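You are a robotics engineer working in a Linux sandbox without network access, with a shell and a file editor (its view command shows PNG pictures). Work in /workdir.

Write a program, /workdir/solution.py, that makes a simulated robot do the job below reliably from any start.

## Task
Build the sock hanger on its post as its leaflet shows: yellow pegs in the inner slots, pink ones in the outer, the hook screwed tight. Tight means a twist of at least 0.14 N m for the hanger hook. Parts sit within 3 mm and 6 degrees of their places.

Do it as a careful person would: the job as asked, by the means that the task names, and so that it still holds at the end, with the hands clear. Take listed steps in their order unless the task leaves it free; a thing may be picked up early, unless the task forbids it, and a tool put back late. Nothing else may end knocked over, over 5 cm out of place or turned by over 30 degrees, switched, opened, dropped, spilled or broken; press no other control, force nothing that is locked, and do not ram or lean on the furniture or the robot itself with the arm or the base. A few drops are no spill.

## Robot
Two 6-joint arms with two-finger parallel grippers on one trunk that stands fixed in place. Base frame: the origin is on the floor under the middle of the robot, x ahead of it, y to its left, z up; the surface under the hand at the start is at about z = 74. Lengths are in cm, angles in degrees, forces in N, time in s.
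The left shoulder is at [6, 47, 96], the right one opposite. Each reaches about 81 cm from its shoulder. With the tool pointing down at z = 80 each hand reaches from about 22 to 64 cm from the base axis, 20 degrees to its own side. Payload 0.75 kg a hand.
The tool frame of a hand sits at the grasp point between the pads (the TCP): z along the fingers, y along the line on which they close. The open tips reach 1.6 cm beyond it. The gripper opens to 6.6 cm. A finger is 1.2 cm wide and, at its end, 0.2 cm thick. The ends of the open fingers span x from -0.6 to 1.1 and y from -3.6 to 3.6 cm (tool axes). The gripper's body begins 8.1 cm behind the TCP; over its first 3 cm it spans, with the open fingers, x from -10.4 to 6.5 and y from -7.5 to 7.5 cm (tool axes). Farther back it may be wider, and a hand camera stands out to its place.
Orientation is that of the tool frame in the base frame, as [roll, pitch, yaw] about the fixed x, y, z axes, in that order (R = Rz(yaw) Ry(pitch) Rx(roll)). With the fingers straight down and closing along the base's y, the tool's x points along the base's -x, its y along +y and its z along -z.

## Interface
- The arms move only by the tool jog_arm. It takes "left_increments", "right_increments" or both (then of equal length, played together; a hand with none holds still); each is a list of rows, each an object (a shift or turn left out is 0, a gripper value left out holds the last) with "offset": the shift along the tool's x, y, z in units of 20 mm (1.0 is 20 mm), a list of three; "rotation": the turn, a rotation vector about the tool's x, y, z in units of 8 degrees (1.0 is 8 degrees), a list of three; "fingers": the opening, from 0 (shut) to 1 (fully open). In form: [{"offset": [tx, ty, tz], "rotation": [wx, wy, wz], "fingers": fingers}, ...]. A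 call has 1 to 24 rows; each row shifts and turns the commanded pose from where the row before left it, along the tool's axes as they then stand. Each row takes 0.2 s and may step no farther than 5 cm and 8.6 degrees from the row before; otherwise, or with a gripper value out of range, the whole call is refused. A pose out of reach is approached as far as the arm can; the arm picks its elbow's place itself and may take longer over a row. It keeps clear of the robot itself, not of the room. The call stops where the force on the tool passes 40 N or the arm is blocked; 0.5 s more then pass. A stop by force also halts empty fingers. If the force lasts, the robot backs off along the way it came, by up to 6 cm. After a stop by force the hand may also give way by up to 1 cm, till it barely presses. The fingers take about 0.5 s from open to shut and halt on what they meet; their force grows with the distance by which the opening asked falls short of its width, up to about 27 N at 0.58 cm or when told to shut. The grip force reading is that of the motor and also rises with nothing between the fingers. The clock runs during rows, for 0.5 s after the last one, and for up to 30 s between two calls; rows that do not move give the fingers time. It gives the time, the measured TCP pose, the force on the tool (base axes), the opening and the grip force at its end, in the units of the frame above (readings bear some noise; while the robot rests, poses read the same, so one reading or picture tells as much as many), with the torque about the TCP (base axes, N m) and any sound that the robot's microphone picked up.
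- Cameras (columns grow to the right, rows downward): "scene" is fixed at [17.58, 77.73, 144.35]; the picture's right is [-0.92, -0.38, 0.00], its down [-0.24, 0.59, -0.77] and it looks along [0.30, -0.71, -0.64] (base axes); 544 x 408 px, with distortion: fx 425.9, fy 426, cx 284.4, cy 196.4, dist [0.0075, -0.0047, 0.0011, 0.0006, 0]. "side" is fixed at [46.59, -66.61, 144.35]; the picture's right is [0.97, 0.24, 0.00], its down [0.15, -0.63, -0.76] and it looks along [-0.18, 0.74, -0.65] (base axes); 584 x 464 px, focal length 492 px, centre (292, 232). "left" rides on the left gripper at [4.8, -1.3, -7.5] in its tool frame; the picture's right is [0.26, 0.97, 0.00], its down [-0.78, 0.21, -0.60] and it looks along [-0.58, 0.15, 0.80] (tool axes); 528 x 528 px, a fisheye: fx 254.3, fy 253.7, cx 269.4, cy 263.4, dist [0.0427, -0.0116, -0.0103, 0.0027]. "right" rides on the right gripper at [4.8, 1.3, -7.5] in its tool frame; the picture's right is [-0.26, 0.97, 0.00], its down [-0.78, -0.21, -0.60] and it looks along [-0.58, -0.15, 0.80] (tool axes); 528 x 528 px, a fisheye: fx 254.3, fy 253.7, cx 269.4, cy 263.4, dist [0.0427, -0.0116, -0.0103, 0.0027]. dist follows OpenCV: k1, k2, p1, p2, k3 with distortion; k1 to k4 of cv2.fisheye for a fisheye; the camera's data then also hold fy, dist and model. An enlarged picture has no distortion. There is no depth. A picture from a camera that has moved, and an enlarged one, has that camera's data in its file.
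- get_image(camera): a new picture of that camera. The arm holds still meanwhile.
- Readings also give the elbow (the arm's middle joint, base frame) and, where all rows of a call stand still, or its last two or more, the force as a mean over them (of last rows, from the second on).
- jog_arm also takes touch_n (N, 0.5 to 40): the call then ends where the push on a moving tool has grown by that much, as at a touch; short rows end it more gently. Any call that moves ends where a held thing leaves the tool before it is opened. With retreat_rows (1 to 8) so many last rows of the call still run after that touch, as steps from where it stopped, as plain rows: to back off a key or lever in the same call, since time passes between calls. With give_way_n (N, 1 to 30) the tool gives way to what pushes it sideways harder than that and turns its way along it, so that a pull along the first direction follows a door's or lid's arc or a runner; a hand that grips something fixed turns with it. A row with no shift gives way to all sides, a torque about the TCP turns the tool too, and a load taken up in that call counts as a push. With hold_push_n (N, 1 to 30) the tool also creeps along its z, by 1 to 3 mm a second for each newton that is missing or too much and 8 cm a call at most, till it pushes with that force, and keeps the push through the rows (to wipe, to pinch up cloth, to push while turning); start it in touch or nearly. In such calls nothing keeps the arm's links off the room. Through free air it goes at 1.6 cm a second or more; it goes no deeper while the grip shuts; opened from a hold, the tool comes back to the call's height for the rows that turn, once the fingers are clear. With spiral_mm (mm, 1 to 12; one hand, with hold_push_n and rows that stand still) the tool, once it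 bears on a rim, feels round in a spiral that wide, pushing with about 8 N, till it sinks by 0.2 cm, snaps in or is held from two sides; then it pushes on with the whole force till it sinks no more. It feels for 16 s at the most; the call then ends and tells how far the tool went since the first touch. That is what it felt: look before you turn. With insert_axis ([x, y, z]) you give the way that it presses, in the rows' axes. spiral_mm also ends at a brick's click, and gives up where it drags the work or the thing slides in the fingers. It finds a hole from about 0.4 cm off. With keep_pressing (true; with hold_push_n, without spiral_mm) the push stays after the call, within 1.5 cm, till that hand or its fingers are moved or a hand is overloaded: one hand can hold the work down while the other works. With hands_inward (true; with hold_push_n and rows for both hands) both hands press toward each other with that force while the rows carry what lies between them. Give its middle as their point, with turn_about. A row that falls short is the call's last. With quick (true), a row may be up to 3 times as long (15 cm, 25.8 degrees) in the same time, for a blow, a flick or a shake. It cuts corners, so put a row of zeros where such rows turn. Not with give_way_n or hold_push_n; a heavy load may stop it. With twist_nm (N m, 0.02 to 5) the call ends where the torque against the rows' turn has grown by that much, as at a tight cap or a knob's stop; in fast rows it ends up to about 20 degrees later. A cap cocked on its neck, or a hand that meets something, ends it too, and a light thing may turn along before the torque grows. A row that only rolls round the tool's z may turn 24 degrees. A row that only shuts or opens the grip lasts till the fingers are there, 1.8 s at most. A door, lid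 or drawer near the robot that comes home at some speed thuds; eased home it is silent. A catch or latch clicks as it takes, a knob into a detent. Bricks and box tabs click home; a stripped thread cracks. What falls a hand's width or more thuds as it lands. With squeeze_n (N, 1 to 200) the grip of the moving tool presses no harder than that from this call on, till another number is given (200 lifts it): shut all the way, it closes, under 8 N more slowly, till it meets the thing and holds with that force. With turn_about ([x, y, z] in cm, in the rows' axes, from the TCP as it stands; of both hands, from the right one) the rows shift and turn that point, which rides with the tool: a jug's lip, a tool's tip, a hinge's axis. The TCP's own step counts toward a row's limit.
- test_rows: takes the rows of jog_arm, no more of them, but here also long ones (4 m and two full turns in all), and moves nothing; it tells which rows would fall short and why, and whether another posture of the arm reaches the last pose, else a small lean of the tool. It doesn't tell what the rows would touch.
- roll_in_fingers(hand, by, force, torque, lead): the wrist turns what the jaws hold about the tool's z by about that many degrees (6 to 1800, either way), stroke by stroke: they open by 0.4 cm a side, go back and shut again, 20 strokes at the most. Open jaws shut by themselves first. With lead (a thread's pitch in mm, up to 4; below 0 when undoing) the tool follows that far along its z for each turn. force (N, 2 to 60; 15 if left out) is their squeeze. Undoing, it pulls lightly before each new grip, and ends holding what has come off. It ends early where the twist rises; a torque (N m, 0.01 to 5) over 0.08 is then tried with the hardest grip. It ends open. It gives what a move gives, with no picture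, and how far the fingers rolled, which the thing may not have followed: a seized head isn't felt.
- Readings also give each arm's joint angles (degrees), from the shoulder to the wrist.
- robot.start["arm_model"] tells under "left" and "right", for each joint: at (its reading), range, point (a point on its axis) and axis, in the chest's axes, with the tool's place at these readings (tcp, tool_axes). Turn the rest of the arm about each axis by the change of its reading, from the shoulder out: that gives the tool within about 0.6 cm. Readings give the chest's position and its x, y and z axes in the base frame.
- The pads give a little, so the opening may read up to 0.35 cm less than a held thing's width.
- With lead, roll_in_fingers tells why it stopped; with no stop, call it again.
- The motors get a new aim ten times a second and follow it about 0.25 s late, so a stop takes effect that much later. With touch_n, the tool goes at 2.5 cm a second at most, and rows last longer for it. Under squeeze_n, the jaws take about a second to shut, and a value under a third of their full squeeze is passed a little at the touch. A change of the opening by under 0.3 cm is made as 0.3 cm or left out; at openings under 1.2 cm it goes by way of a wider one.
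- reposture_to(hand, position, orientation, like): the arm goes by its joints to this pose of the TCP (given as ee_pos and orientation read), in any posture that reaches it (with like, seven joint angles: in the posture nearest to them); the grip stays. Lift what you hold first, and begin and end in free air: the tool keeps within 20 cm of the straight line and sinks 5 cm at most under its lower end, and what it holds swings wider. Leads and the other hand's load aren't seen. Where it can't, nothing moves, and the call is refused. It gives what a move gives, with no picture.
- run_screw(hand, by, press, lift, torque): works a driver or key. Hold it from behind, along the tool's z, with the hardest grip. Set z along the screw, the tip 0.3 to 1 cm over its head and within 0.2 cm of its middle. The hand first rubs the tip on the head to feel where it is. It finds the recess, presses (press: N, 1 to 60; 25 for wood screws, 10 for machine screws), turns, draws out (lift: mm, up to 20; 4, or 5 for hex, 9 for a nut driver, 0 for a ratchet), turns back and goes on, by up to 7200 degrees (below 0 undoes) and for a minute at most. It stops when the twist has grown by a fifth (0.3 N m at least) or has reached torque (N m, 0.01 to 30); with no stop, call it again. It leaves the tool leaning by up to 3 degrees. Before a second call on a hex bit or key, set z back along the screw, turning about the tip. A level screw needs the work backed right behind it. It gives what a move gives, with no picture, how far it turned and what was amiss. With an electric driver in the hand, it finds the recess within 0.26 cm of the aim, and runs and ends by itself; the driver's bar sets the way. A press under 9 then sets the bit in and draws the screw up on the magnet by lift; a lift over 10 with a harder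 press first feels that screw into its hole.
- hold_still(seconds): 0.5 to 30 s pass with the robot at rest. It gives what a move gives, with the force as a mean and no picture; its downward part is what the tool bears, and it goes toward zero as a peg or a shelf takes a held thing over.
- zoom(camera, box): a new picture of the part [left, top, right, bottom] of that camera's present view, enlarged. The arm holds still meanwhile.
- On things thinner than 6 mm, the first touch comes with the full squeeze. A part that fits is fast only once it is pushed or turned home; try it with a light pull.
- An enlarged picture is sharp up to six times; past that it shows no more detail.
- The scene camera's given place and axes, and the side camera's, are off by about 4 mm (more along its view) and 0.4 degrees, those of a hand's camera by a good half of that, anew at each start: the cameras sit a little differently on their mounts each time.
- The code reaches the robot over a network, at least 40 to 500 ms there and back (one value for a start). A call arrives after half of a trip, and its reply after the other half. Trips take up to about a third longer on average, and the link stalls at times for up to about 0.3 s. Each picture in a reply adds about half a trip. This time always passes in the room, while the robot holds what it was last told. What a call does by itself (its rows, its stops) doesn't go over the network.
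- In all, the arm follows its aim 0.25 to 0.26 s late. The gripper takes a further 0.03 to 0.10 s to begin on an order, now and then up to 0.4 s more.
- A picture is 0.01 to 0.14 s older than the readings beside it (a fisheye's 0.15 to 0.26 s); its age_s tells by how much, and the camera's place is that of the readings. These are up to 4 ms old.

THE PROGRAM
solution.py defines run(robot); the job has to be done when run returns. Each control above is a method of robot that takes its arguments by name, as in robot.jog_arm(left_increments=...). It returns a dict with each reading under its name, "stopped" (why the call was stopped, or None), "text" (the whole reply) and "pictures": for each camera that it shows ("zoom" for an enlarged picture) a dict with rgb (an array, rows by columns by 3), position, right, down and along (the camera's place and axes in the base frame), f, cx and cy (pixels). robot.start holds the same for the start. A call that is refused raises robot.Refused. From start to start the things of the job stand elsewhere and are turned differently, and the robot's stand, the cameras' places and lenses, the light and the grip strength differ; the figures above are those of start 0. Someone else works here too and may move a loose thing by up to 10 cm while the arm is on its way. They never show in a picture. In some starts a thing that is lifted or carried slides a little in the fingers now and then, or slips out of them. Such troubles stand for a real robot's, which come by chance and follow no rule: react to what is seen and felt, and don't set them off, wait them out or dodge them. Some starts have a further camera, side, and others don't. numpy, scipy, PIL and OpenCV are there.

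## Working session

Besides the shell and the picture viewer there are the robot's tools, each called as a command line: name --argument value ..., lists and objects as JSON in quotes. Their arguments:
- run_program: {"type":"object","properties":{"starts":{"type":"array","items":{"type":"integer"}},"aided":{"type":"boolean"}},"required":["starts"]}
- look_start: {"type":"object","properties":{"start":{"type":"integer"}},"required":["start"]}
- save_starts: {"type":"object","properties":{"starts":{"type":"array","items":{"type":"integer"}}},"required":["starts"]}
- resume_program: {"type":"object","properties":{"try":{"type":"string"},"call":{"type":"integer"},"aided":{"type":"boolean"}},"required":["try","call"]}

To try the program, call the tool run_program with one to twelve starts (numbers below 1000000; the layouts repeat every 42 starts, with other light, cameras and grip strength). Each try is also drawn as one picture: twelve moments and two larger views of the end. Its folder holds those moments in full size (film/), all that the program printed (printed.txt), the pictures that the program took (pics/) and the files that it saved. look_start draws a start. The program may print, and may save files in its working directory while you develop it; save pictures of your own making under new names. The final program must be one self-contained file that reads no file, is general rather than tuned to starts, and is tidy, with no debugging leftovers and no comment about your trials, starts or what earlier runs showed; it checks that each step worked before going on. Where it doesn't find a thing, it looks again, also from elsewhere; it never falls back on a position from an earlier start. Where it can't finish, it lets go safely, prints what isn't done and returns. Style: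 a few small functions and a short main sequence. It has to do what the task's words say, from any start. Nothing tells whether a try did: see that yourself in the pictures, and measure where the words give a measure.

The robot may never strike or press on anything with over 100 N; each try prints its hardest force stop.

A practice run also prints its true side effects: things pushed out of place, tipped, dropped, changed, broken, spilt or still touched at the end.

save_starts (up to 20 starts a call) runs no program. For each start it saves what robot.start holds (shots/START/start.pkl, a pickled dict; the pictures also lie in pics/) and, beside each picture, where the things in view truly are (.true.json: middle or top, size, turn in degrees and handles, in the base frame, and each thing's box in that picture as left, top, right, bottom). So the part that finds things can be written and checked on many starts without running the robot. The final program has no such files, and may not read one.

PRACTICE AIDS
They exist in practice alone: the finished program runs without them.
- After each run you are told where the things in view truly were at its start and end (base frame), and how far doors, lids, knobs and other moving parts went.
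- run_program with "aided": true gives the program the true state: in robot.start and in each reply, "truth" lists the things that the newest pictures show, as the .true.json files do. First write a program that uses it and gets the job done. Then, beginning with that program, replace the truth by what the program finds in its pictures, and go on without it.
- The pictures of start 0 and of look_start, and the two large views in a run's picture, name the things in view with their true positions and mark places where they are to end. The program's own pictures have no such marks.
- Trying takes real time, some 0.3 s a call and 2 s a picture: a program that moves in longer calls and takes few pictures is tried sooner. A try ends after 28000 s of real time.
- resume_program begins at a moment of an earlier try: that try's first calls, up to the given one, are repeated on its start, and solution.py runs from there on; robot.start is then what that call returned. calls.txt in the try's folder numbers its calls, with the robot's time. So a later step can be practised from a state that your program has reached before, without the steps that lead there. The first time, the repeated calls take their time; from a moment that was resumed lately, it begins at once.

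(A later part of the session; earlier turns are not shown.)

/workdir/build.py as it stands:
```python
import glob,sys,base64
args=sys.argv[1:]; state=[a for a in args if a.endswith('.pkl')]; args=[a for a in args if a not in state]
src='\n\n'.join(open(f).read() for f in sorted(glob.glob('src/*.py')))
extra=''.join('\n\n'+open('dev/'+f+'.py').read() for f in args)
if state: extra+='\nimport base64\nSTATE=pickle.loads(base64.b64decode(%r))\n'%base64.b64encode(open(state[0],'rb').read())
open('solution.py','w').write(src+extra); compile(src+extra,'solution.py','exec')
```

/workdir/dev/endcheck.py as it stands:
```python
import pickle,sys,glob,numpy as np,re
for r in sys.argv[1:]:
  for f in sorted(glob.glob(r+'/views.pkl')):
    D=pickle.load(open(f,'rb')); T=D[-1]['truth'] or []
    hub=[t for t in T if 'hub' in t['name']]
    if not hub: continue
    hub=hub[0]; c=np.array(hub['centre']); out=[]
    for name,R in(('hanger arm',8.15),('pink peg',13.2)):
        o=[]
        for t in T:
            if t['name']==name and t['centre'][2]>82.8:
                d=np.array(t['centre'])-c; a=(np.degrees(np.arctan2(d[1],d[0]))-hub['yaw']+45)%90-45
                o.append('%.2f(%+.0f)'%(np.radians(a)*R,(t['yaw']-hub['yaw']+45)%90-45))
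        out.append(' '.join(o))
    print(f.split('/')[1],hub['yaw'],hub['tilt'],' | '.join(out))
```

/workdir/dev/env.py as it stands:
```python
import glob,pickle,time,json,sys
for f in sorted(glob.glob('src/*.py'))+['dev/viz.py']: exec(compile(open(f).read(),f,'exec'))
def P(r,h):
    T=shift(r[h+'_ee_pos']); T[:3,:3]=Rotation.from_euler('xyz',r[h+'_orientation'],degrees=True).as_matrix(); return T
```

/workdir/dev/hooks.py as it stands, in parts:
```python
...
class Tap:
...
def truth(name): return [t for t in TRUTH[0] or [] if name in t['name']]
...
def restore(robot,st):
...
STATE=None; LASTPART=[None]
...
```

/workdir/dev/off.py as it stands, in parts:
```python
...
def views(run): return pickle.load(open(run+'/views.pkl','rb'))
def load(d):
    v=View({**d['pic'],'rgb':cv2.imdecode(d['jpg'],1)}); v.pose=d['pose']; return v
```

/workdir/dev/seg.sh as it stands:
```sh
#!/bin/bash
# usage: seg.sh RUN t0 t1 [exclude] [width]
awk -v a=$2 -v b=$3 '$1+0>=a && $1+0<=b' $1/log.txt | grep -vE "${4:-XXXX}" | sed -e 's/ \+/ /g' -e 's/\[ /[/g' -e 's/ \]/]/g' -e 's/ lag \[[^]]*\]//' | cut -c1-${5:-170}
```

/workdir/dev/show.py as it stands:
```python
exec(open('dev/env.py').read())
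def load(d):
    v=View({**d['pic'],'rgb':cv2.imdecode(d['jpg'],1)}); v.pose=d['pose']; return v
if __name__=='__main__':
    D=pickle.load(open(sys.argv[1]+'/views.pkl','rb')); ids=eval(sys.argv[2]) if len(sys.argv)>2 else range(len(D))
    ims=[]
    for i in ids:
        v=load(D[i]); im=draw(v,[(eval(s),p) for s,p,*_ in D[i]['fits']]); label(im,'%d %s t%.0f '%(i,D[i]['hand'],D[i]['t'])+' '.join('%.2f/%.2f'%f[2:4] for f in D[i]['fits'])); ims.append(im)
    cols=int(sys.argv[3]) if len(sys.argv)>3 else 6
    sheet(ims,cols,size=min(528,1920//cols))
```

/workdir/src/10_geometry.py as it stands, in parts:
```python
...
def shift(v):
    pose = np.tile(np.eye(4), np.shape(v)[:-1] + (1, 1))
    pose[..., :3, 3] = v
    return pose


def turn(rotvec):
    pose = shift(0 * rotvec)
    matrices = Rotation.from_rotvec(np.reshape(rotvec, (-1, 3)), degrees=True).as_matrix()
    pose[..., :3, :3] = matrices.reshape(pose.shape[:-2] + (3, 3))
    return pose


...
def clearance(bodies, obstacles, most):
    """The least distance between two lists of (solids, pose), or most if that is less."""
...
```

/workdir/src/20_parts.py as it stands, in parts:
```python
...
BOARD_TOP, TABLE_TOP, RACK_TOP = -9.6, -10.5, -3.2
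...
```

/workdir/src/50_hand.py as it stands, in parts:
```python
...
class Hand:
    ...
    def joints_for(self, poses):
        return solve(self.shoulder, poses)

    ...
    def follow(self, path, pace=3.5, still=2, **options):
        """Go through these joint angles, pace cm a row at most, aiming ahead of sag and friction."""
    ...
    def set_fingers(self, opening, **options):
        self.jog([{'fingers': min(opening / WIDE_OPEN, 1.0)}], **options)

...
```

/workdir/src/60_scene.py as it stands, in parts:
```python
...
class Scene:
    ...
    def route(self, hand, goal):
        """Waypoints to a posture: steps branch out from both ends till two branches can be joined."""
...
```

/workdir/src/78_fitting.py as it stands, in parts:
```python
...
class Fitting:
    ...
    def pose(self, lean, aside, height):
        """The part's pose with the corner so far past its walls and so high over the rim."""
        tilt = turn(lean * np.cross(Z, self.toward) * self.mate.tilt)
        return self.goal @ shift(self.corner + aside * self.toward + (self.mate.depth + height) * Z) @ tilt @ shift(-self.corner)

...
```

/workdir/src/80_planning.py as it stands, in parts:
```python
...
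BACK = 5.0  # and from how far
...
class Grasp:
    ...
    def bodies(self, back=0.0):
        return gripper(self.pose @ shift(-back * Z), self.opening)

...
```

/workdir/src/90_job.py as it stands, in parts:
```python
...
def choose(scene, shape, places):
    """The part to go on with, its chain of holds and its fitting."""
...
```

run_program --starts '[47,59,63,12]' --aided true

```text
start 47: the program ran to its end; ended at 1557 s after 857 calls; force stops 0; side effects: none; picture: runs/035_start47/film.png
truly, at the start (base frame, cm): hanger arm middle [59.1, 40.9, 75.1], turned 55.0 degrees; hanger arm middle [42.7, 9.7, 75.5], turned -116.0 degrees; hanger arm middle [41.2, 30.3, 76.8], turned -90.0 degrees; hanger arm middle [51.0, 26.3, 76.0], turned -73.0 degrees; yellow peg middle [52.7, -20.0, 79.0], turned -90.0 degrees; yellow peg middle [52.7, -30.0, 79.0], turned -90.0 degrees; yellow peg middle [44.7, -35.0, 79.0], turned -90.0 degrees; yellow peg middle [44.7, -25.0, 79.0], turned -90.0 degrees; pink peg middle [52.7, -25.0, 79.0], turned -90.0 degrees; pink peg middle [52.7, -35.0, 79.0], turned -90.0 degrees; pink peg middle [44.7, -20.0, 79.0], turned -90.0 degrees; pink peg middle [44.7, -30.0, 79.0], turned -90.0 degrees; hanger hook middle [32.7, -23.3, 77.5], turned 46.0 degrees; hanger hub middle [45.2, 1.0, 83.4], turned -45.0 degrees; sock hanger board middle [45.7, 1.0, 77.8], turned -90.0 degrees; sock hanger leaflet middle [73.3, 2.4, 87.3], turned -91.0 degrees
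truly, at the end (base frame, cm): hanger arm middle [39.6, -4.9, 84.0], turned -133.0 degrees; hanger arm middle [51.1, -4.5, 84.0], turned -43.0 degrees; hanger arm middle [39.2, 6.6, 84.0], turned 138.0 degrees; hanger arm middle [50.8, 7.1, 84.0], turned 47.0 degrees; yellow peg middle [50.5, 6.9, 83.2], turned 47.0 degrees; yellow peg middle [50.9, -4.3, 83.2], turned -43.0 degrees; yellow peg middle [39.5, 6.3, 83.2], turned -42.0 degrees; yellow peg middle [40.0, -4.7, 83.2], turned -133.0 degrees; pink peg middle [36.3, -8.7, 83.2], turned -133.0 degrees; pink peg middle [54.2, 10.8, 83.2], turned -133.0 degrees; pink peg middle [35.4, 10.0, 83.2], turned -42.0 degrees; pink peg middle [54.9, -7.9, 83.2], turned -43.0 degrees; hanger hook middle [45.2, 1.1, 90.6], turned 165.0 degrees
4144 cpu 353 real 2265

start 59: the program ran to its end; ended at 1277 s after 803 calls; force stops 0; side effects: none; picture: runs/035_start59/film.png
truly, at the start (base frame, cm): hanger arm middle [56.5, 16.2, 76.4], turned 88.0 degrees; hanger arm middle [45.4, -2.3, 75.5], turned -154.0 degrees; hanger arm middle [46.0, 21.8, 76.8], turned 116.0 degrees; hanger arm middle [43.4, 7.9, 75.5], turned 6.0 degrees; yellow peg middle [57.7, -30.0, 79.0], turned -90.0 degrees; yellow peg middle [57.7, -40.0, 79.0], turned -90.0 degrees; yellow peg middle [49.7, -45.0, 79.0], turned -90.0 degrees; yellow peg middle [49.7, -35.0, 79.0], turned -90.0 degrees; pink peg middle [57.7, -35.0, 79.0], turned -90.0 degrees; pink peg middle [57.7, -45.0, 79.0], turned -90.0 degrees; pink peg middle [49.7, -30.0, 79.0], turned -90.0 degrees; pink peg middle [49.7, -40.0, 79.0], turned -90.0 degrees; hanger hook middle [33.4, -32.9, 76.9], turned 129.0 degrees; hanger hub middle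 [50.2, -9.0, 83.4], turned -45.0 degrees; sock hanger board middle [50.7, -9.0, 77.8], turned -90.0 degrees
truly, at the end (base frame, cm): hanger arm middle [44.4, -14.8, 84.0], turned -135.0 degrees; hanger arm middle [55.9, -3.4, 84.0], turned 45.0 degrees; hanger arm middle [44.4, -3.3, 84.0], turned 135.0 degrees; hanger arm middle [55.9, -14.9, 84.0], turned -45.0 degrees; yellow peg middle [44.7, -14.5, 83.2], turned -136.0 degrees; yellow peg middle [55.6, -3.6, 83.2], turned 45.0 degrees; yellow peg middle [55.6, -14.7, 83.2], turned -45.0 degrees; yellow peg middle [44.7, -3.6, 83.2], turned -45.0 degrees; pink peg middle [40.8, 0.3, 83.2], turned -45.0 degrees; pink peg middle [59.5, -18.6, 83.2], turned -44.0 degrees; pink peg middle [59.5, 0.2, 83.2], turned -135.0 degrees; pink peg middle [40.8, -18.4, 83.2], turned 45.0 degrees; hanger hook middle [50.2, -9.1, 90.6], turned -20.0 degrees; hanger hub middle [50.2, -9.1, 83.4], turned -45.0 degrees
4144 cpu 315 real 1952

start 63: the program ran to its end; ended at 1735 s after 1074 calls; force stops 0; side effects: hanger hub tipped; picture: runs/035_start63/film.png
truly, at the start (base frame, cm): hanger arm middle [65.2, 28.1, 76.4], turned -82.0 degrees; hanger arm middle [58.4, 10.9, 75.5], turned 11.0 degrees; hanger arm middle [41.3, 7.3, 75.5], turned -163.0 degrees; hanger arm middle [30.1, 29.2, 75.5], turned 98.0 degrees; yellow peg middle [57.7, -25.0, 79.0], turned -90.0 degrees; yellow peg middle [57.7, -35.0, 79.0], turned -90.0 degrees; yellow peg middle [49.7, -40.0, 79.0], turned -90.0 degrees; yellow peg middle [49.7, -30.0, 79.0], turned -90.0 degrees; pink peg middle [57.7, -30.0, 79.0], turned -90.0 degrees; pink peg middle [57.7, -40.0, 79.0], turned -90.0 degrees; pink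 peg middle [49.7, -25.0, 79.0], turned -90.0 degrees; pink peg middle [49.7, -35.0, 79.0], turned -90.0 degrees; hanger hook middle [36.9, -31.0, 77.5], turned -152.0 degrees; hanger hub middle [50.2, -4.0, 83.4], turned -45.0 degrees; sock hanger board middle [50.7, -4.0, 77.8], turned -90.0 degrees
truly, at the end (base frame, cm): hanger arm middle [52.8, -1.7, 89.9], turned 41.0 degrees; hanger arm middle [53.8, -11.6, 84.3], turned -47.0 degrees; hanger arm middle [42.7, 0.2, 84.7], turned 133.0 degrees; hanger arm middle [43.8, -9.9, 79.1], turned -136.0 degrees; yellow peg middle [53.9, -11.0, 83.7], turned -45.0 degrees; yellow peg middle [44.4, -9.4, 78.7], turned -136.0 degrees; yellow peg middle [43.3, 0.3, 84.0], turned -47.0 degrees; yellow peg middle [53.0, -1.5, 89.0], turned 41.0 degrees; pink peg middle [40.2, 5.1, 78.4], turned -47.0 degrees; pink peg middle [40.2, 17.7, 75.5], turned -169.0 degrees; pink peg middle [45.4, -19.3, 75.5], turned -93.0 degrees; pink peg middle [57.7, -15.0, 83.6], turned -47.0 degrees; hanger hook middle [45.1, -8.8, 89.4], turned 151.0 degrees
Stopped because the pink peg isn't where it was. Not done: pink peg, pink peg
4142 cpu 424 real 2508

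start 12: the program ran to its end; ended at 1693 s after 966 calls; force stops 0; side effects: hanger hook on the floor; picture: runs/035_start12/film.png
truly, at the start (base frame, cm): hanger arm middle [67.0, 30.4, 75.1], turned -5.0 degrees; hanger arm middle [41.0, 21.3, 76.0], turned -83.0 degrees; hanger arm middle [56.6, 20.5, 76.0], turned -107.0 degrees; hanger arm middle [41.4, -3.8, 75.5], turned -109.0 degrees; yellow peg middle [57.7, -25.0, 79.0], turned -90.0 degrees; yellow peg middle [57.7, -35.0, 79.0], turned -90.0 degrees; yellow peg middle [49.7, -40.0, 79.0], turned -90.0 degrees; yellow peg middle [49.7, -30.0, 79.0], turned -90.0 degrees; pink peg middle [57.7, -30.0, 79.0], turned -90.0 degrees; pink peg middle [57.7, -40.0, 79.0], turned -90.0 degrees; pink peg middle [49.7, -25.0, 79.0], turned -90.0 degrees; pink peg middle [49.7, -35.0, 79.0], turned -90.0 degrees; hanger hook middle [44.8, -33.5, 77.5], turned -36.0 degrees; hanger hub middle [50.2, -4.0, 83.4], turned -45.0 degrees; sock hanger board middle [50.7, -4.0, 77.8], turned -90.0 degrees
truly, at the end (base frame, cm): hanger arm middle [44.5, 1.8, 83.8], turned 135.0 degrees; hanger arm middle [44.4, -9.8, 83.8], turned -135.0 degrees; hanger arm middle [56.0, 1.7, 83.8], turned 45.0 degrees; hanger arm middle [55.9, -9.9, 83.8], turned -45.0 degrees; yellow peg middle [57.7, -25.0, 79.0], turned -90.0 degrees; yellow peg middle [57.7, -35.0, 79.0], turned -90.0 degrees; yellow peg middle [49.7, -40.0, 79.0], turned -90.0 degrees; yellow peg middle [49.7, -30.0, 79.0], turned -90.0 degrees; pink peg middle [57.7, -30.0, 79.0], turned -90.0 degrees; pink peg middle [57.7, -40.0, 79.0], turned -90.0 degrees; pink peg middle [49.7, -25.0, 79.0], turned -90.0 degrees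; pink peg middle [49.7, -35.0, 79.0], turned -90.0 degrees; hanger hook middle [37.9, -25.9, 5.1], turned 106.0 degrees
Stopped because no hook can be brought to its place. Not done: hook, yellow peg, yellow peg, yellow peg, yellow peg, pink peg, pink peg, pink peg, pink peg
4000 cpu 284 real 1723
```

```bash
cd /workdir; python dev/st.py 'runs/035*'; python dev/endcheck.py 'runs/035*'; grep -h "stopped in" runs/035*/log.txt | grep -v "torque grew" | grep -v TEXT | cut -c1-60,150-330 | head -20
```

```text
035_start12 [217 pick_up:hook isn't where it was] A+ A>+ A>+ A>>+[705 choose:no hook can be brought to its plac] t=1688
035_start47  Hv A+ A>+ A+ A>>>+ H+ssssssT Y+ Y+ Y+ Y>+ P+ P+ P+ P>+ t=1547
035_start59 [125 pick_up:there is no room to take hook this] Hv A>>+ A>>+ A>+ A+ H+(0.4)ssssssT Y+ Y+(-0.7) Y+ Y>+ P+ P+ P+(-0.6) P+ t=1272
035_start63 [216 pick_up:right hand can't go straight there] Hv A+ A+ A>+ A>+ H+ssssssssT Y+ Y+(-0.8) Y+ Y[1038 hand_over:left hand meets something]>+ P+[1174 pick_up:pink peg isn't where it was] P+(None)[1267 insert:pink peg didn't stay in its place] P+ P+(None)[1400 insert:pink peg didn't stay in its place] P+(None)[1491 insert:pink peg didn't stay in its place][1520 pick_up:pink peg isn't where it was][1542 pick_up:pink peg isn't where it was][1582 pick_up:right hand can't go straight there] P>[1656 enter:left hand can't go straight there][1656 insert:left hand can't go straight there][1683 hand_over:pink peg isn't where it was][1712 hand_over:pink peg isn't where it was]v t=1731
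035_start47 -43.0 0 -0.00(+0) -0.07(+0) 0.07(+1) -0.00(+0) | 0.17(+0) 0.03(+0) 0.17(+1) 0.03(+0)
035_start59 -45.0 0 -0.07(+0) 0.00(+0) 0.00(+0) -0.07(+0) | 0.00(+0) -0.14(+1) 0.00(+0) -0.07(+0)
035_start63 -47.0 42 -0.23(-2) -0.35(+0) 0.50(+0) | -4.14(+24) 0.11(+0)
 890.7 l 7 {'twist_nm': 1.0} q [-49.  46.  43.  -0.  77.  12 0.0, 0.03] w 2.9 stopped in row 3 (left hand): the held thing left the tool; the commanded pose is now the measured one
 784.0 r 3 {'twist_nm': 1.0} q [ 45.  45.  45.   0.  73. -51 0.02, 0.07] w 3.02 stopped in row 3 (right hand): the held thing left the tool; the commanded pose is now the measured one
```

```bash
cd /workdir && dev/seg.sh runs/035_start12 60 220 "LOOK" 210 | grep -E "HOOK|STEP|^ ?2[01][0-9]" | head -40; python - <<'EOF'
import pickle
D=pickle.load(open('/workdir/runs/035_start12/views.pkl','rb')); last=None
for i,d in enumerate(D):
    t=[(t['centre'],t['yaw'],t['tilt']) for t in d['truth'] or [] if 'hook' in t['name']]
    if t and t!=last: print(i,d['t'],d['hand'],t); last=t
EOF
```

```text
 99.3 IDENT 19 HOOK m 0.81 s 0.89 [44.96 -33.52 77.31] tilt 92 OK true (array([0.16, -0.02, -0.19]), 92) cpu 2.8
 200.2 r 1 q [17. 26. 70. -0. 84. -2.] p [52.01 -32.94 97.3] err [0.18 -0.26 -0.12] F [-4.5, -1.6, -1.1] [-0.01, -0.1, 0.02] w 1.04 
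 202.0 r 5 q [22. 12. 91. -0. 77. -2.] p [44.35 -31.66 97.44] err [0.22 0.12 0.02] F [5.2, 2.5, 0.4] [-0.1, 0.09, 0.01] w 1.04 
 202.0 IDENT 46 PEGS['yellow'] m 0.86 s 0.66 [50.37 -40.28 78.22] tilt 1 OK true (array([0.67, -0.28, -0.78]), 0) cpu 2.2
 202.0 STEP survey None cpu 43.6
 202.0 STEP survey None cpu 0.0
 202.0 STEP missing []
 202.0 CHECKPOINT 106 survey
 202.0 STEP choose HOOK [45. -33.5 77.6] | r tip[-1.6 1.4 0.3] z[0.7 0.7 0.] x[-0.7 0.7 0.] w0.6 > l tip[-0.3 0.2 1.7] z[-0.9 0.5 -0.] x[0. -0. -1.] w2.7 > r tip[0.2 0. 9.] z[0.3 0. -1.] x[-1. 0. -0.3] w0.8 | c
 211.4 r 1 q [22. 12. 91. -0. 77. -2.] p [44.3 -31.66 97.42] err [0.17 0.12 0.] F [5.4, 2.2, 1.0] [-0.06, 0.11, 0.0] w 2.24 
 217.1 r 24 q [4. 10. 141. 95. 34. 45.] p [39.56 -33.54 84.16] err [0.33 0.09 0.38] F [1.9, -0.1, -2.0] [0.06, -0.02, 0.1] w 2.24 
 217.1 locate HOOK n 27 m 0.42 s 0.30 mid [43.85 -36.79 77.9] moved [-1.1 -3.26 0.33] [13.2 -7.7 -14.5] REJECTED
 217.1 STEP pick_up TROUBLE the hook isn't where it was
0 8.3 left [([44.8, -33.5, 77.5], -36.0, 92)]
47 217.1 right [([31.5, -28.6, 76.8], -154.0, 78)]
48 226.8 right [([37.9, -25.9, 5.1], 106.0, 0)]
```

```bash
cd /workdir && dev/seg.sh runs/035_start12 217 228 "XX" 210; python dev/show.py runs/035_start12 "19 46 47 48" 4; ls runs/035_start12/film | head -20
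```

```text
 217.1 r 24 q [4. 10. 141. 95. 34. 45.] p [39.56 -33.54 84.16] err [0.33 0.09 0.38] F [1.9, -0.1, -2.0] [0.06, -0.02, 0.1] w 2.24 
 217.1 LOOK 47 right call 109
 217.1 locate HOOK n 27 m 0.42 s 0.30 mid [43.85 -36.79 77.9] moved [-1.1 -3.26 0.33] [13.2 -7.7 -14.5] REJECTED
 217.1 STEP pick_up TROUBLE the hook isn't where it was
 221.1 r 1 q [4. 10. 141. 95. 34. 45.] p [39.53 -33.62 84.16] err [0.3 0.01 0.37] F [2.8, 0.4, -2.2] [-0.05, 0.01, -0.01] w 1.04 
 226.8 r 24 q [17. 19. 81. 0. 80. -2.] p [48.73 -33.78 97.3] err [0.05 0.03 -0.12] F [-4.5, -0.4, -2.2] [0.05, -0.11, -0.01] w 1.04 
 226.8 LOOK 48 right call 113
00_0s.png
01_64s.png
02_104s.png
03_166s.png
04_268s.png
05_421s.png
06_579s.png
07_797s.png
08_983s.png
09_1215s.png
10_1419s.png
11_1693s.pngTraceback (most recent call last):
  File "/workdir/dev/show.py", line 5, in <module>
    D=pickle.load(open(sys.argv[1]+'/views.pkl','rb')); ids=eval(sys.argv[2]) if len(sys.argv)>2 else range(len(D))
                                                            ~~~~^^^^^^^^^^^^^
  File "<string>", line 1
    19 46 47 48
       ^^
SyntaxError: invalid syntax
```

View /workdir/a.png

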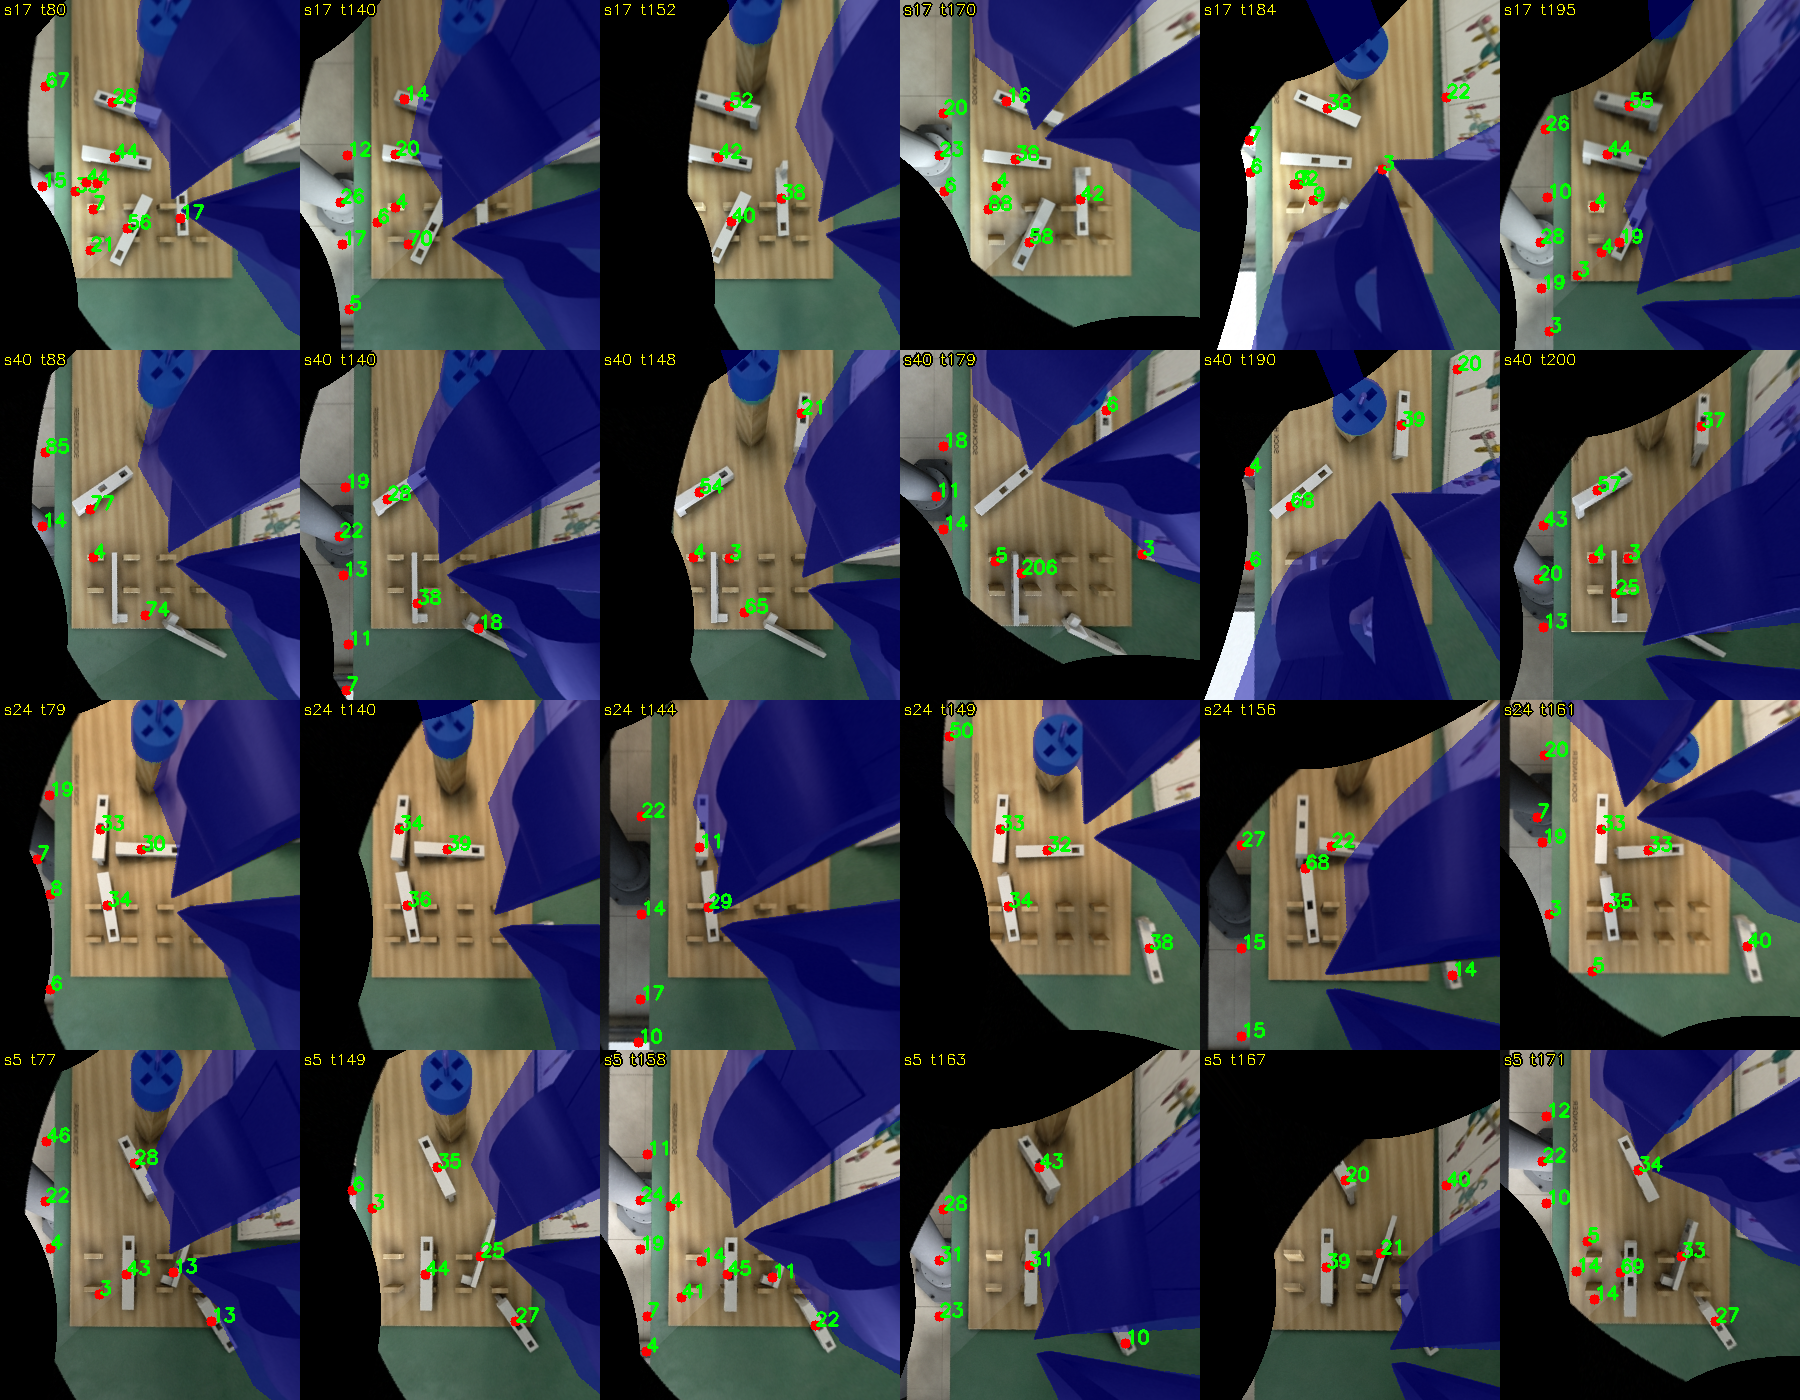

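```bash
cd /workdir && python dev/show.py runs/035_start12 "(19,46,47,48)" 4
```

```text
(no output)
```

View /workdir/a.png

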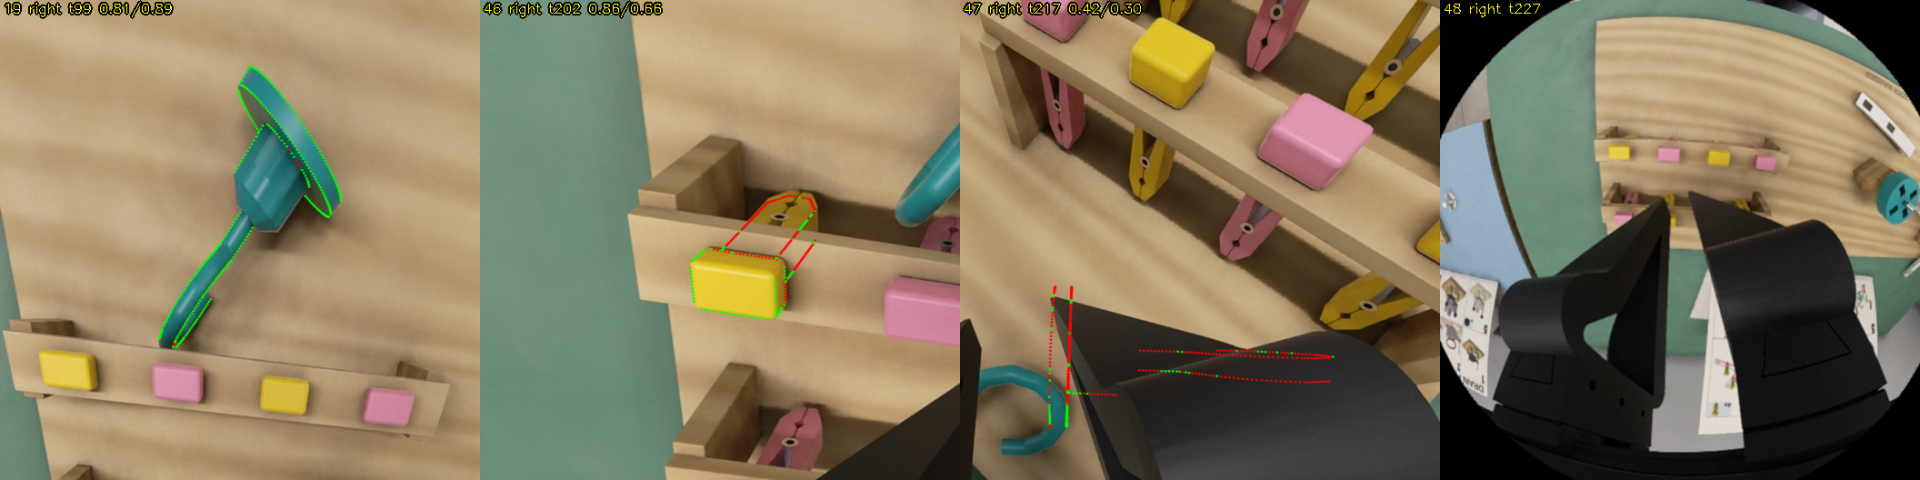

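```bash
cd /workdir && cat > dev/x19.py <<'EOF'
def run(robot):
    robot=Tap(robot); scene,_=restore(robot,STATE)
    spot = turn(45 * Z) @ shift([-11, -24, BOARD_TOP])
    part,chain,f=choose(scene,HOOK,[(scene.hub, spot @ turn(yaw * Z), 0) for yaw in range(0, 360, 20)])
    hand,grasp=chain[0]; hand.set_fingers(grasp.opening)
    path=scene.route(hand,hand.joints_for(part.pose @ grasp.pose @ shift(-BACK * Z)))
    def rep():
        robot.get_image(camera='scene'); t=truth('hook'); print(hand.pose[:3,3].round(1),'%.1f'%clearance(hand.bodies(),[(HOOK,part.pose)],20),[(x['centre'],x['tilt']) for x in t])
    for q in path:
        for j in np.linspace(hand.target,q,8)[1:]: hand.follow([j],still=0); rep()
    for _ in range(3): rep()
EOF
python build.py hooks x19 runs/035_start12/state_106.pkl
```

```text
(no output)
```

resume_program --try "runs/035_start12" --call 106 --aided true

```text
start 12: the program ran to its end; ended at 223 s after 18 calls; force stops 0; side effects: hanger hook on the floor; picture: runs/036_start12/film.png
truly, at the start (base frame, cm): hanger arm middle [67.0, 30.4, 75.1], turned -5.0 degrees; hanger arm middle [41.0, 21.3, 76.0], turned -83.0 degrees; hanger arm middle [56.6, 20.5, 76.0], turned -107.0 degrees; hanger arm middle [41.4, -3.8, 75.5], turned -109.0 degrees; yellow peg middle [57.7, -25.0, 79.0], turned -90.0 degrees; yellow peg middle [57.7, -35.0, 79.0], turned -90.0 degrees; yellow peg middle [49.7, -40.0, 79.0], turned -90.0 degrees; yellow peg middle [49.7, -30.0, 79.0], turned -90.0 degrees; pink peg middle [57.7, -30.0, 79.0], turned -90.0 degrees; pink peg middle [57.7, -40.0, 79.0], turned -90.0 degrees; pink peg middle [49.7, -25.0, 79.0], turned -90.0 degrees; pink peg middle [49.7, -35.0, 79.0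], turned -90.0 degrees; hanger hook middle [44.8, -33.5, 77.5], turned -36.0 degrees; hanger hub middle [50.2, -4.0, 83.4], turned -45.0 degrees; sock hanger board middle [50.7, -4.0, 77.8], turned -90.0 degrees
truly, at the end (base frame, cm): hanger arm middle [67.0, 30.4, 75.1], turned -5.0 degrees; hanger arm middle [41.0, 21.3, 76.0], turned -83.0 degrees; hanger arm middle [56.6, 20.5, 76.0], turned -107.0 degrees; hanger arm middle [41.4, -3.8, 75.5], turned -109.0 degrees; yellow peg middle [57.7, -25.0, 79.0], turned -90.0 degrees; yellow peg middle [57.7, -35.0, 79.0], turned -90.0 degrees; yellow peg middle [49.7, -40.0, 79.0], turned -90.0 degrees; yellow peg middle [49.7, -30.0, 79.0], turned -90.0 degrees; pink peg middle [57.7, -30.0, 79.0], turned -90.0 degrees; pink peg middle [57.7, -40.0, 79.0], turned -90.0 degrees; pink peg middle [49.7, -25.0, 79.0], turned -90.0 degrees; pink peg middle [49.7, -35.0, 79.0], turned -90.0 degrees; hanger hook middle [28.6, -26.6, 6.8], turned -56.0 degrees; hanger hub middle [50.2, -4.0, 83.4], turned -45.0 degrees; sock hanger board middle [50.7, -4.0, 77.8], turned -90.0 degrees
[ 42.3 -29.6  94.6] 11.1 [([44.8, -33.5, 77.5], 92)]
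[ 40.9 -27.9  92.6] 8.1 [([44.8, -33.5, 77.5], 92)]
[ 40.3 -26.8  91.2] 7.2 [([44.8, -33.5, 77.5], 92)]
[ 40.3 -26.8  89.8] 7.4 [([44.8, -33.5, 77.5], 92)]
[ 40.4 -28.   88.4] 6.4 [([44.8, -33.5, 77.5], 92)]
[ 40.4 -30.1  86.5] 4.6 [([44.8, -33.5, 77.5], 92)]
[ 39.5 -33.4  84.1] 2.4 [([38.9, -31.2, 77.2], 96)]
[ 39.5 -33.4  84.1] 2.4 [([31.5, -28.6, 76.7], 76)]
[ 39.5 -33.4  84.1] 2.4 [([21.0, -27.2, 43.2], 58)]
[ 39.5 -33.4  84.1] 2.4 [([18.5, -25.4, 12.7], 118)]
```

```bash
cd /workdir && python - <<'EOF'
import pickle
D=pickle.load(open('/workdir/runs/035_start63/views.pkl','rb')); last=None
for i,d in enumerate(D):
    t=[(t['centre'],t['yaw'],t['tilt']) for t in d['truth'] or [] if 'hub' in t['name']]
    if t and (not last or abs(t[0][2]-last[0][2])>=2 or max(abs(a-b) for a,b in zip(t[0][0],last[0][0]))>0.15): print(i,d['t'],d['hand'],t); last=t
EOF
dev/seg.sh runs/035_start63 985 1040 "LOOK" 230 | cut -c1-200
```

```text
0 8.4 left [([50.2, -4.0, 83.4], -45.0, 0)]
65 306.6 left [([50.1, -3.9, 83.4], -45.0, 3)]
86 361.2 left [([50.2, -4.0, 83.4], -45.0, 0)]
101 442.0 right [([50.2, -3.9, 83.4], -45.0, 3)]
103 446.6 right [([50.2, -3.9, 83.4], -45.0, 1)]
105 448.8 right [([50.3, -3.8, 83.4], -45.0, 4)]
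120 521.6 right [([50.1, -4.1, 83.4], -45.0, 3)]
128 536.3 right [([50.2, -4.0, 83.4], -44.0, 0)]
141 579.7 right [([50.3, -3.9, 83.4], -45.0, 2)]
143 584.2 right [([50.2, -4.0, 83.4], -45.0, 0)]
161 857.4 right [([50.2, -4.0, 83.4], -47.0, 2)]
167 869.4 right [([50.2, -4.0, 83.4], -47.0, 0)]
176 913.0 right [([50.0, -4.0, 83.4], -45.0, 3)]
180 921.2 right [([50.0, -4.1, 83.5], -45.0, 5)]
184 928.4 right [([50.1, -3.9, 83.4], -45.0, 0)]
218 1089.7 left [([50.1, -4.0, 83.4], -46.0, 2)]
224 1100.9 left [([50.0, -4.1, 83.4], -47.0, 0)]
235 1147.1 right [([50.0, -4.1, 83.4], -47.0, 2)]
239 1149.4 right [([50.0, -4.1, 83.4], -48.0, 0)]
260 1225.6 right [([49.8, -4.2, 83.4], -45.0, 4)]
264 1233.0 right [([49.7, -4.3, 83.5], -45.0, 8)]
268 1237.5 right [([49.6, -4.4, 83.6], -45.0, 10)]
272 1242.0 right [([49.5, -4.4, 83.8], -46.0, 12)]
275 1246.4 right [([49.4, -4.5, 83.9], -45.0, 14)]
276 1248.5 right [([49.3, -4.6, 84.0], -45.0, 16)]
279 1252.2 right [([49.2, -4.7, 84.2], -45.0, 19)]
281 1259.5 right [([48.5, -5.4, 84.0], -46.0, 41)]
285 1267.5 right [([48.6, -5.6, 84.1], -44.0, 41)]
287 1274.3 right [([48.5, -5.4, 84.0], -45.0, 41)]
313 1350.9 right [([50.2, -7.5, 84.3], -17.0, 60)]
316 1369.3 right [([48.5, -5.4, 84.0], -46.0, 41)]
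 988.5 r 1 q [53. 33. 66. -3. 57. 3.] p [42.5 -0.37 95.31] err [0.05 -0.13 -0.33] F [3.6, 3.6, 0.1] [0.12, -0.03, 0.01] w 3.78 
 993.2 r 19 q [55. 7. 147. -113. 55. -25.] p [37.52 -27.75 90.59] err [-0.07 0.13 0.55] F [1.4, 2.0, -2.6] [-0.02, -0.05, -0.07] w 3.78 
 994.7 r 5 q [43. 23. 140. -132. 56. -12.] p [43.4 -29.18 84.62] err [0.05 0.28 0.36] F [-1.7, -1.6, 1.7] [0.0, 0.09, -0.03] w 3.78 
 994.7 locate PEGS['yellow'] n 15 m 0.82 s 1.00 mid [49.72 -29.87 78.98] moved [0.06 -0.43 -0.11] [0.1 -0.1 -0.4] 
 996.8 r 6 q [38. 28. 135. -136. 55. -11.] p [46.47 -29.49 82.99] err [-0.16 0.38 0.19] F [-3.5, 0.1, 1.0] [0.0, -0.09, -0.08] w 3.78 
 997.9 r 3 q [38. 29. 135. -137. 55. -11.] p [46.62 -29.74 82.66] err [-0.02 0.13 -0.14] F [-1.7, -1.1, 1.2] [-0.04, -0.1, -0.02] w 3.78 
 997.9 locate PEGS['yellow'] n 15 m 0.77 s 1.00 mid [49.7 -29.88 78.91] moved [-0.02 -0.01 -0.08] [0.2 -0.1 0.3] 
 999.6 r 4 q [36. 31. 132. -139. 54. -11.] p [48.11 -29.65 82.28] err [0.12 0.25 0.13] F [-2.1, -1.0, 5.0] [-0.07, -0.11, -0.08] w 3.78 
1000.8 r 3 q [36. 31. 132. -139. 55. -11.] p [48.16 -29.74 82.25] err [0.16 0.16 0.1] F [-0.3, 0.5, 4.3] [-0.05, 0.04, 0.03] w 3.78 
1001.9 r 3 q [36. 31. 133. -140. 55. -11.] p [48.12 -29.92 82.22] err [0.12 -0.02 0.07] F [1.1, 0.7, 7.7] [-0.15, -0.01, -0.07] w 3.78 
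1002.9 r 1 q [36. 31. 133. -139. 55. -11.] p [48.01 -29.84 82.21] err [0.01 0.06 0.06] F [3.3, 2.0, 5.5] [-0.01, 0.04, 0.07] w 2.08 
1005.5 r 10 q [36. 16. 135. -131. 44. -24.] p [47.72 -30.16 89.33] err [-0.27 -0.25 -0.32] F [1.4, 1.3, -3.5] [0.01, -0.11, -0.01] w 2.08 
1005.5 locate PEGS['yellow'] n 15 m 0.79 s 0.78 mid [49.41 -30.3 86.03] moved [0.03 -0.17 -0.04] [-0. -0.4 -0.] 
1005.5 STEP pick_up None cpu 1.1
1005.5 STEP choose PEGS['yellow'] [49.3 -30.1 86.] | r tip[0. -0. 0.7] z[-0. 0.9 -0.4] x[-0. 0.4 0.9] w2.2 > l tip[0. -0.4 -2.7] z[0. -0.8 -0.6] x[0. 0.6 -0.8] w1.5 | cost 4.1 seat [55.4 2. 83.3] entr
1008.5 r 4 q [43. 1. 141. -116. 43. -37.] p [42.92 -29.67 94.78] err [-0.15 -0.16 0.28] F [2.7, 1.8, -2.0] [-0.04, -0.04, 0.02] w 2.08 
1017.0 r 37 q [15. 41. 56. 67. 113. 53.] p [45.41 -18.77 105.05] err [-0.02 -0.27 -0.16] F [-6.0, -1.3, -0.9] [-0.06, -0.05, -0.07] w 2.08 
1018.5 r 5 q [22. 37. 79. 65. 99. 37.] p [39.45 -14.21 97.12] err [-0.05 -0.24 -0.05] F [6.0, 1.7, -1.5] [0.06, 0.06, 0.05] w 2.08 
1019.9 r 4 q [20. 37. 82. 64. 99. 34.] p [39.55 -16.04 95.75] err [0.01 -0.31 0.14] F [-0.5, 0.7, 0.6] [0.02, 0.0, -0.05] w 2.08 
1019.9 locate PEGS['yellow'] n 15 m 0.75 s 0.78 mid [39. -13.92 92.76] moved [0.05 0.04 0.02] [0.2 0.3 -0.2] 
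1021.2 l 1 q [-19. -19. 101. -1. 95. 1.] p [31.3 38.14 110.76] err [-0.24 0.42 0.18] F [0.9, -0.7, 1.8] [0.07, 0.1, -0.01] w 3.09 
1026.2 l 21 q [-75. 44. 55. 48. 54. -43.] p [34.48 -12.4 96.55] err [-0.21 -0.25 -0.11] F [-1.3, 6.7, -0.4] [0.03, 0.08, 0.04] w 3.09 
1026.2 locate PEGS['yellow'] n 15 m 0.77 s 0.89 mid [39.09 -14.28 92.8] moved [0.15 -0.33 0.09] [1.7 2.5 5.6] 
1028.4 l 6 q [-73. 59. 27. 42. 67. -34.] p [37.64 -13.79 94.57] err [0.27 0.06 -0.11] F [-2.3, 8.4, -0.1] [-0.08, -0.05, -0.1] w 3.09 
1029.6 l 3 q [-73. 59. 28. 42. 66. -35.] p [37.61 -13.88 94.23] err [0.24 -0.03 -0.45] F [3.5, -10.6, 0.5] [0.07, 0.06, 0.03] w 3.09 
1030.8 l 3 q [-73. 59. 28. 42. 66. -35.] p [37.48 -13.93 94.34] err [0.1 -0.08 -0.34] F [2.9, -10.0, -0.4] [-0.04, 0.02, -0.02] w 3.09 
1031.9 l 3 q [-73. 58. 29. 42. 66. -36.] p [37.43 -13.91 95.03] err [0.06 -0.06 0.35] F [4.2, -12.0, 0.3] [0.07, 0.06, 0.03] w 3.09 
1031.9 locate PEGS['yellow'] n 15 m 0.74 s 0.90 mid [39.31 -14.31 92.6] moved [0.23 -0.03 -0.2] [-1. -1.3 3.1] 
1033.7 l 4 q [-73. 66. 16. 43. 70. -35.] p [38.72 -14.12 94.28] err [0.1 0.05 0.82] F [-1.4, 2.7, 0.2] [-0.08, -0.03, -0.08] w 3.09 
1034.9 l 3 q [-73. 68. 14. 43. 71. -34.] p [38.77 -14.08 93.54] err [0.16 0.1 0.08] F [-0.9, 2.5, 0.7] [-0.09, 0.05, -0.07] w 3.09 
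1035.8 l 3 q [-73. 68. 15. 43. 71. -34.] p [38.83 -13.98 92.99] err [0.21 0.19 -0.47] F [-1.3, 5.0, 1.2] [-0.05, -0.01, -0.03] w 3.09 
1037.0 l 3 q [-73. 67. 20. 43. 70. -35.] p [38.55 -13.67 90.56] err [-0.06 0.51 -2.9] F [2.1, -8.1, -1.2] [0.06, -0.03, 0.06] w 3.09 
1038.7 l 6 q [-76. 57. 36. 46. 69. -41.] p [34.96 -12.54 92.54] err [0.06 0.24 -1.33] F [2.9, -11.7, 0.1] [0.05, 0.09, 0.07] w 3.09 
1038.7 STEP hand_over TROUBLE the left hand meets something
```

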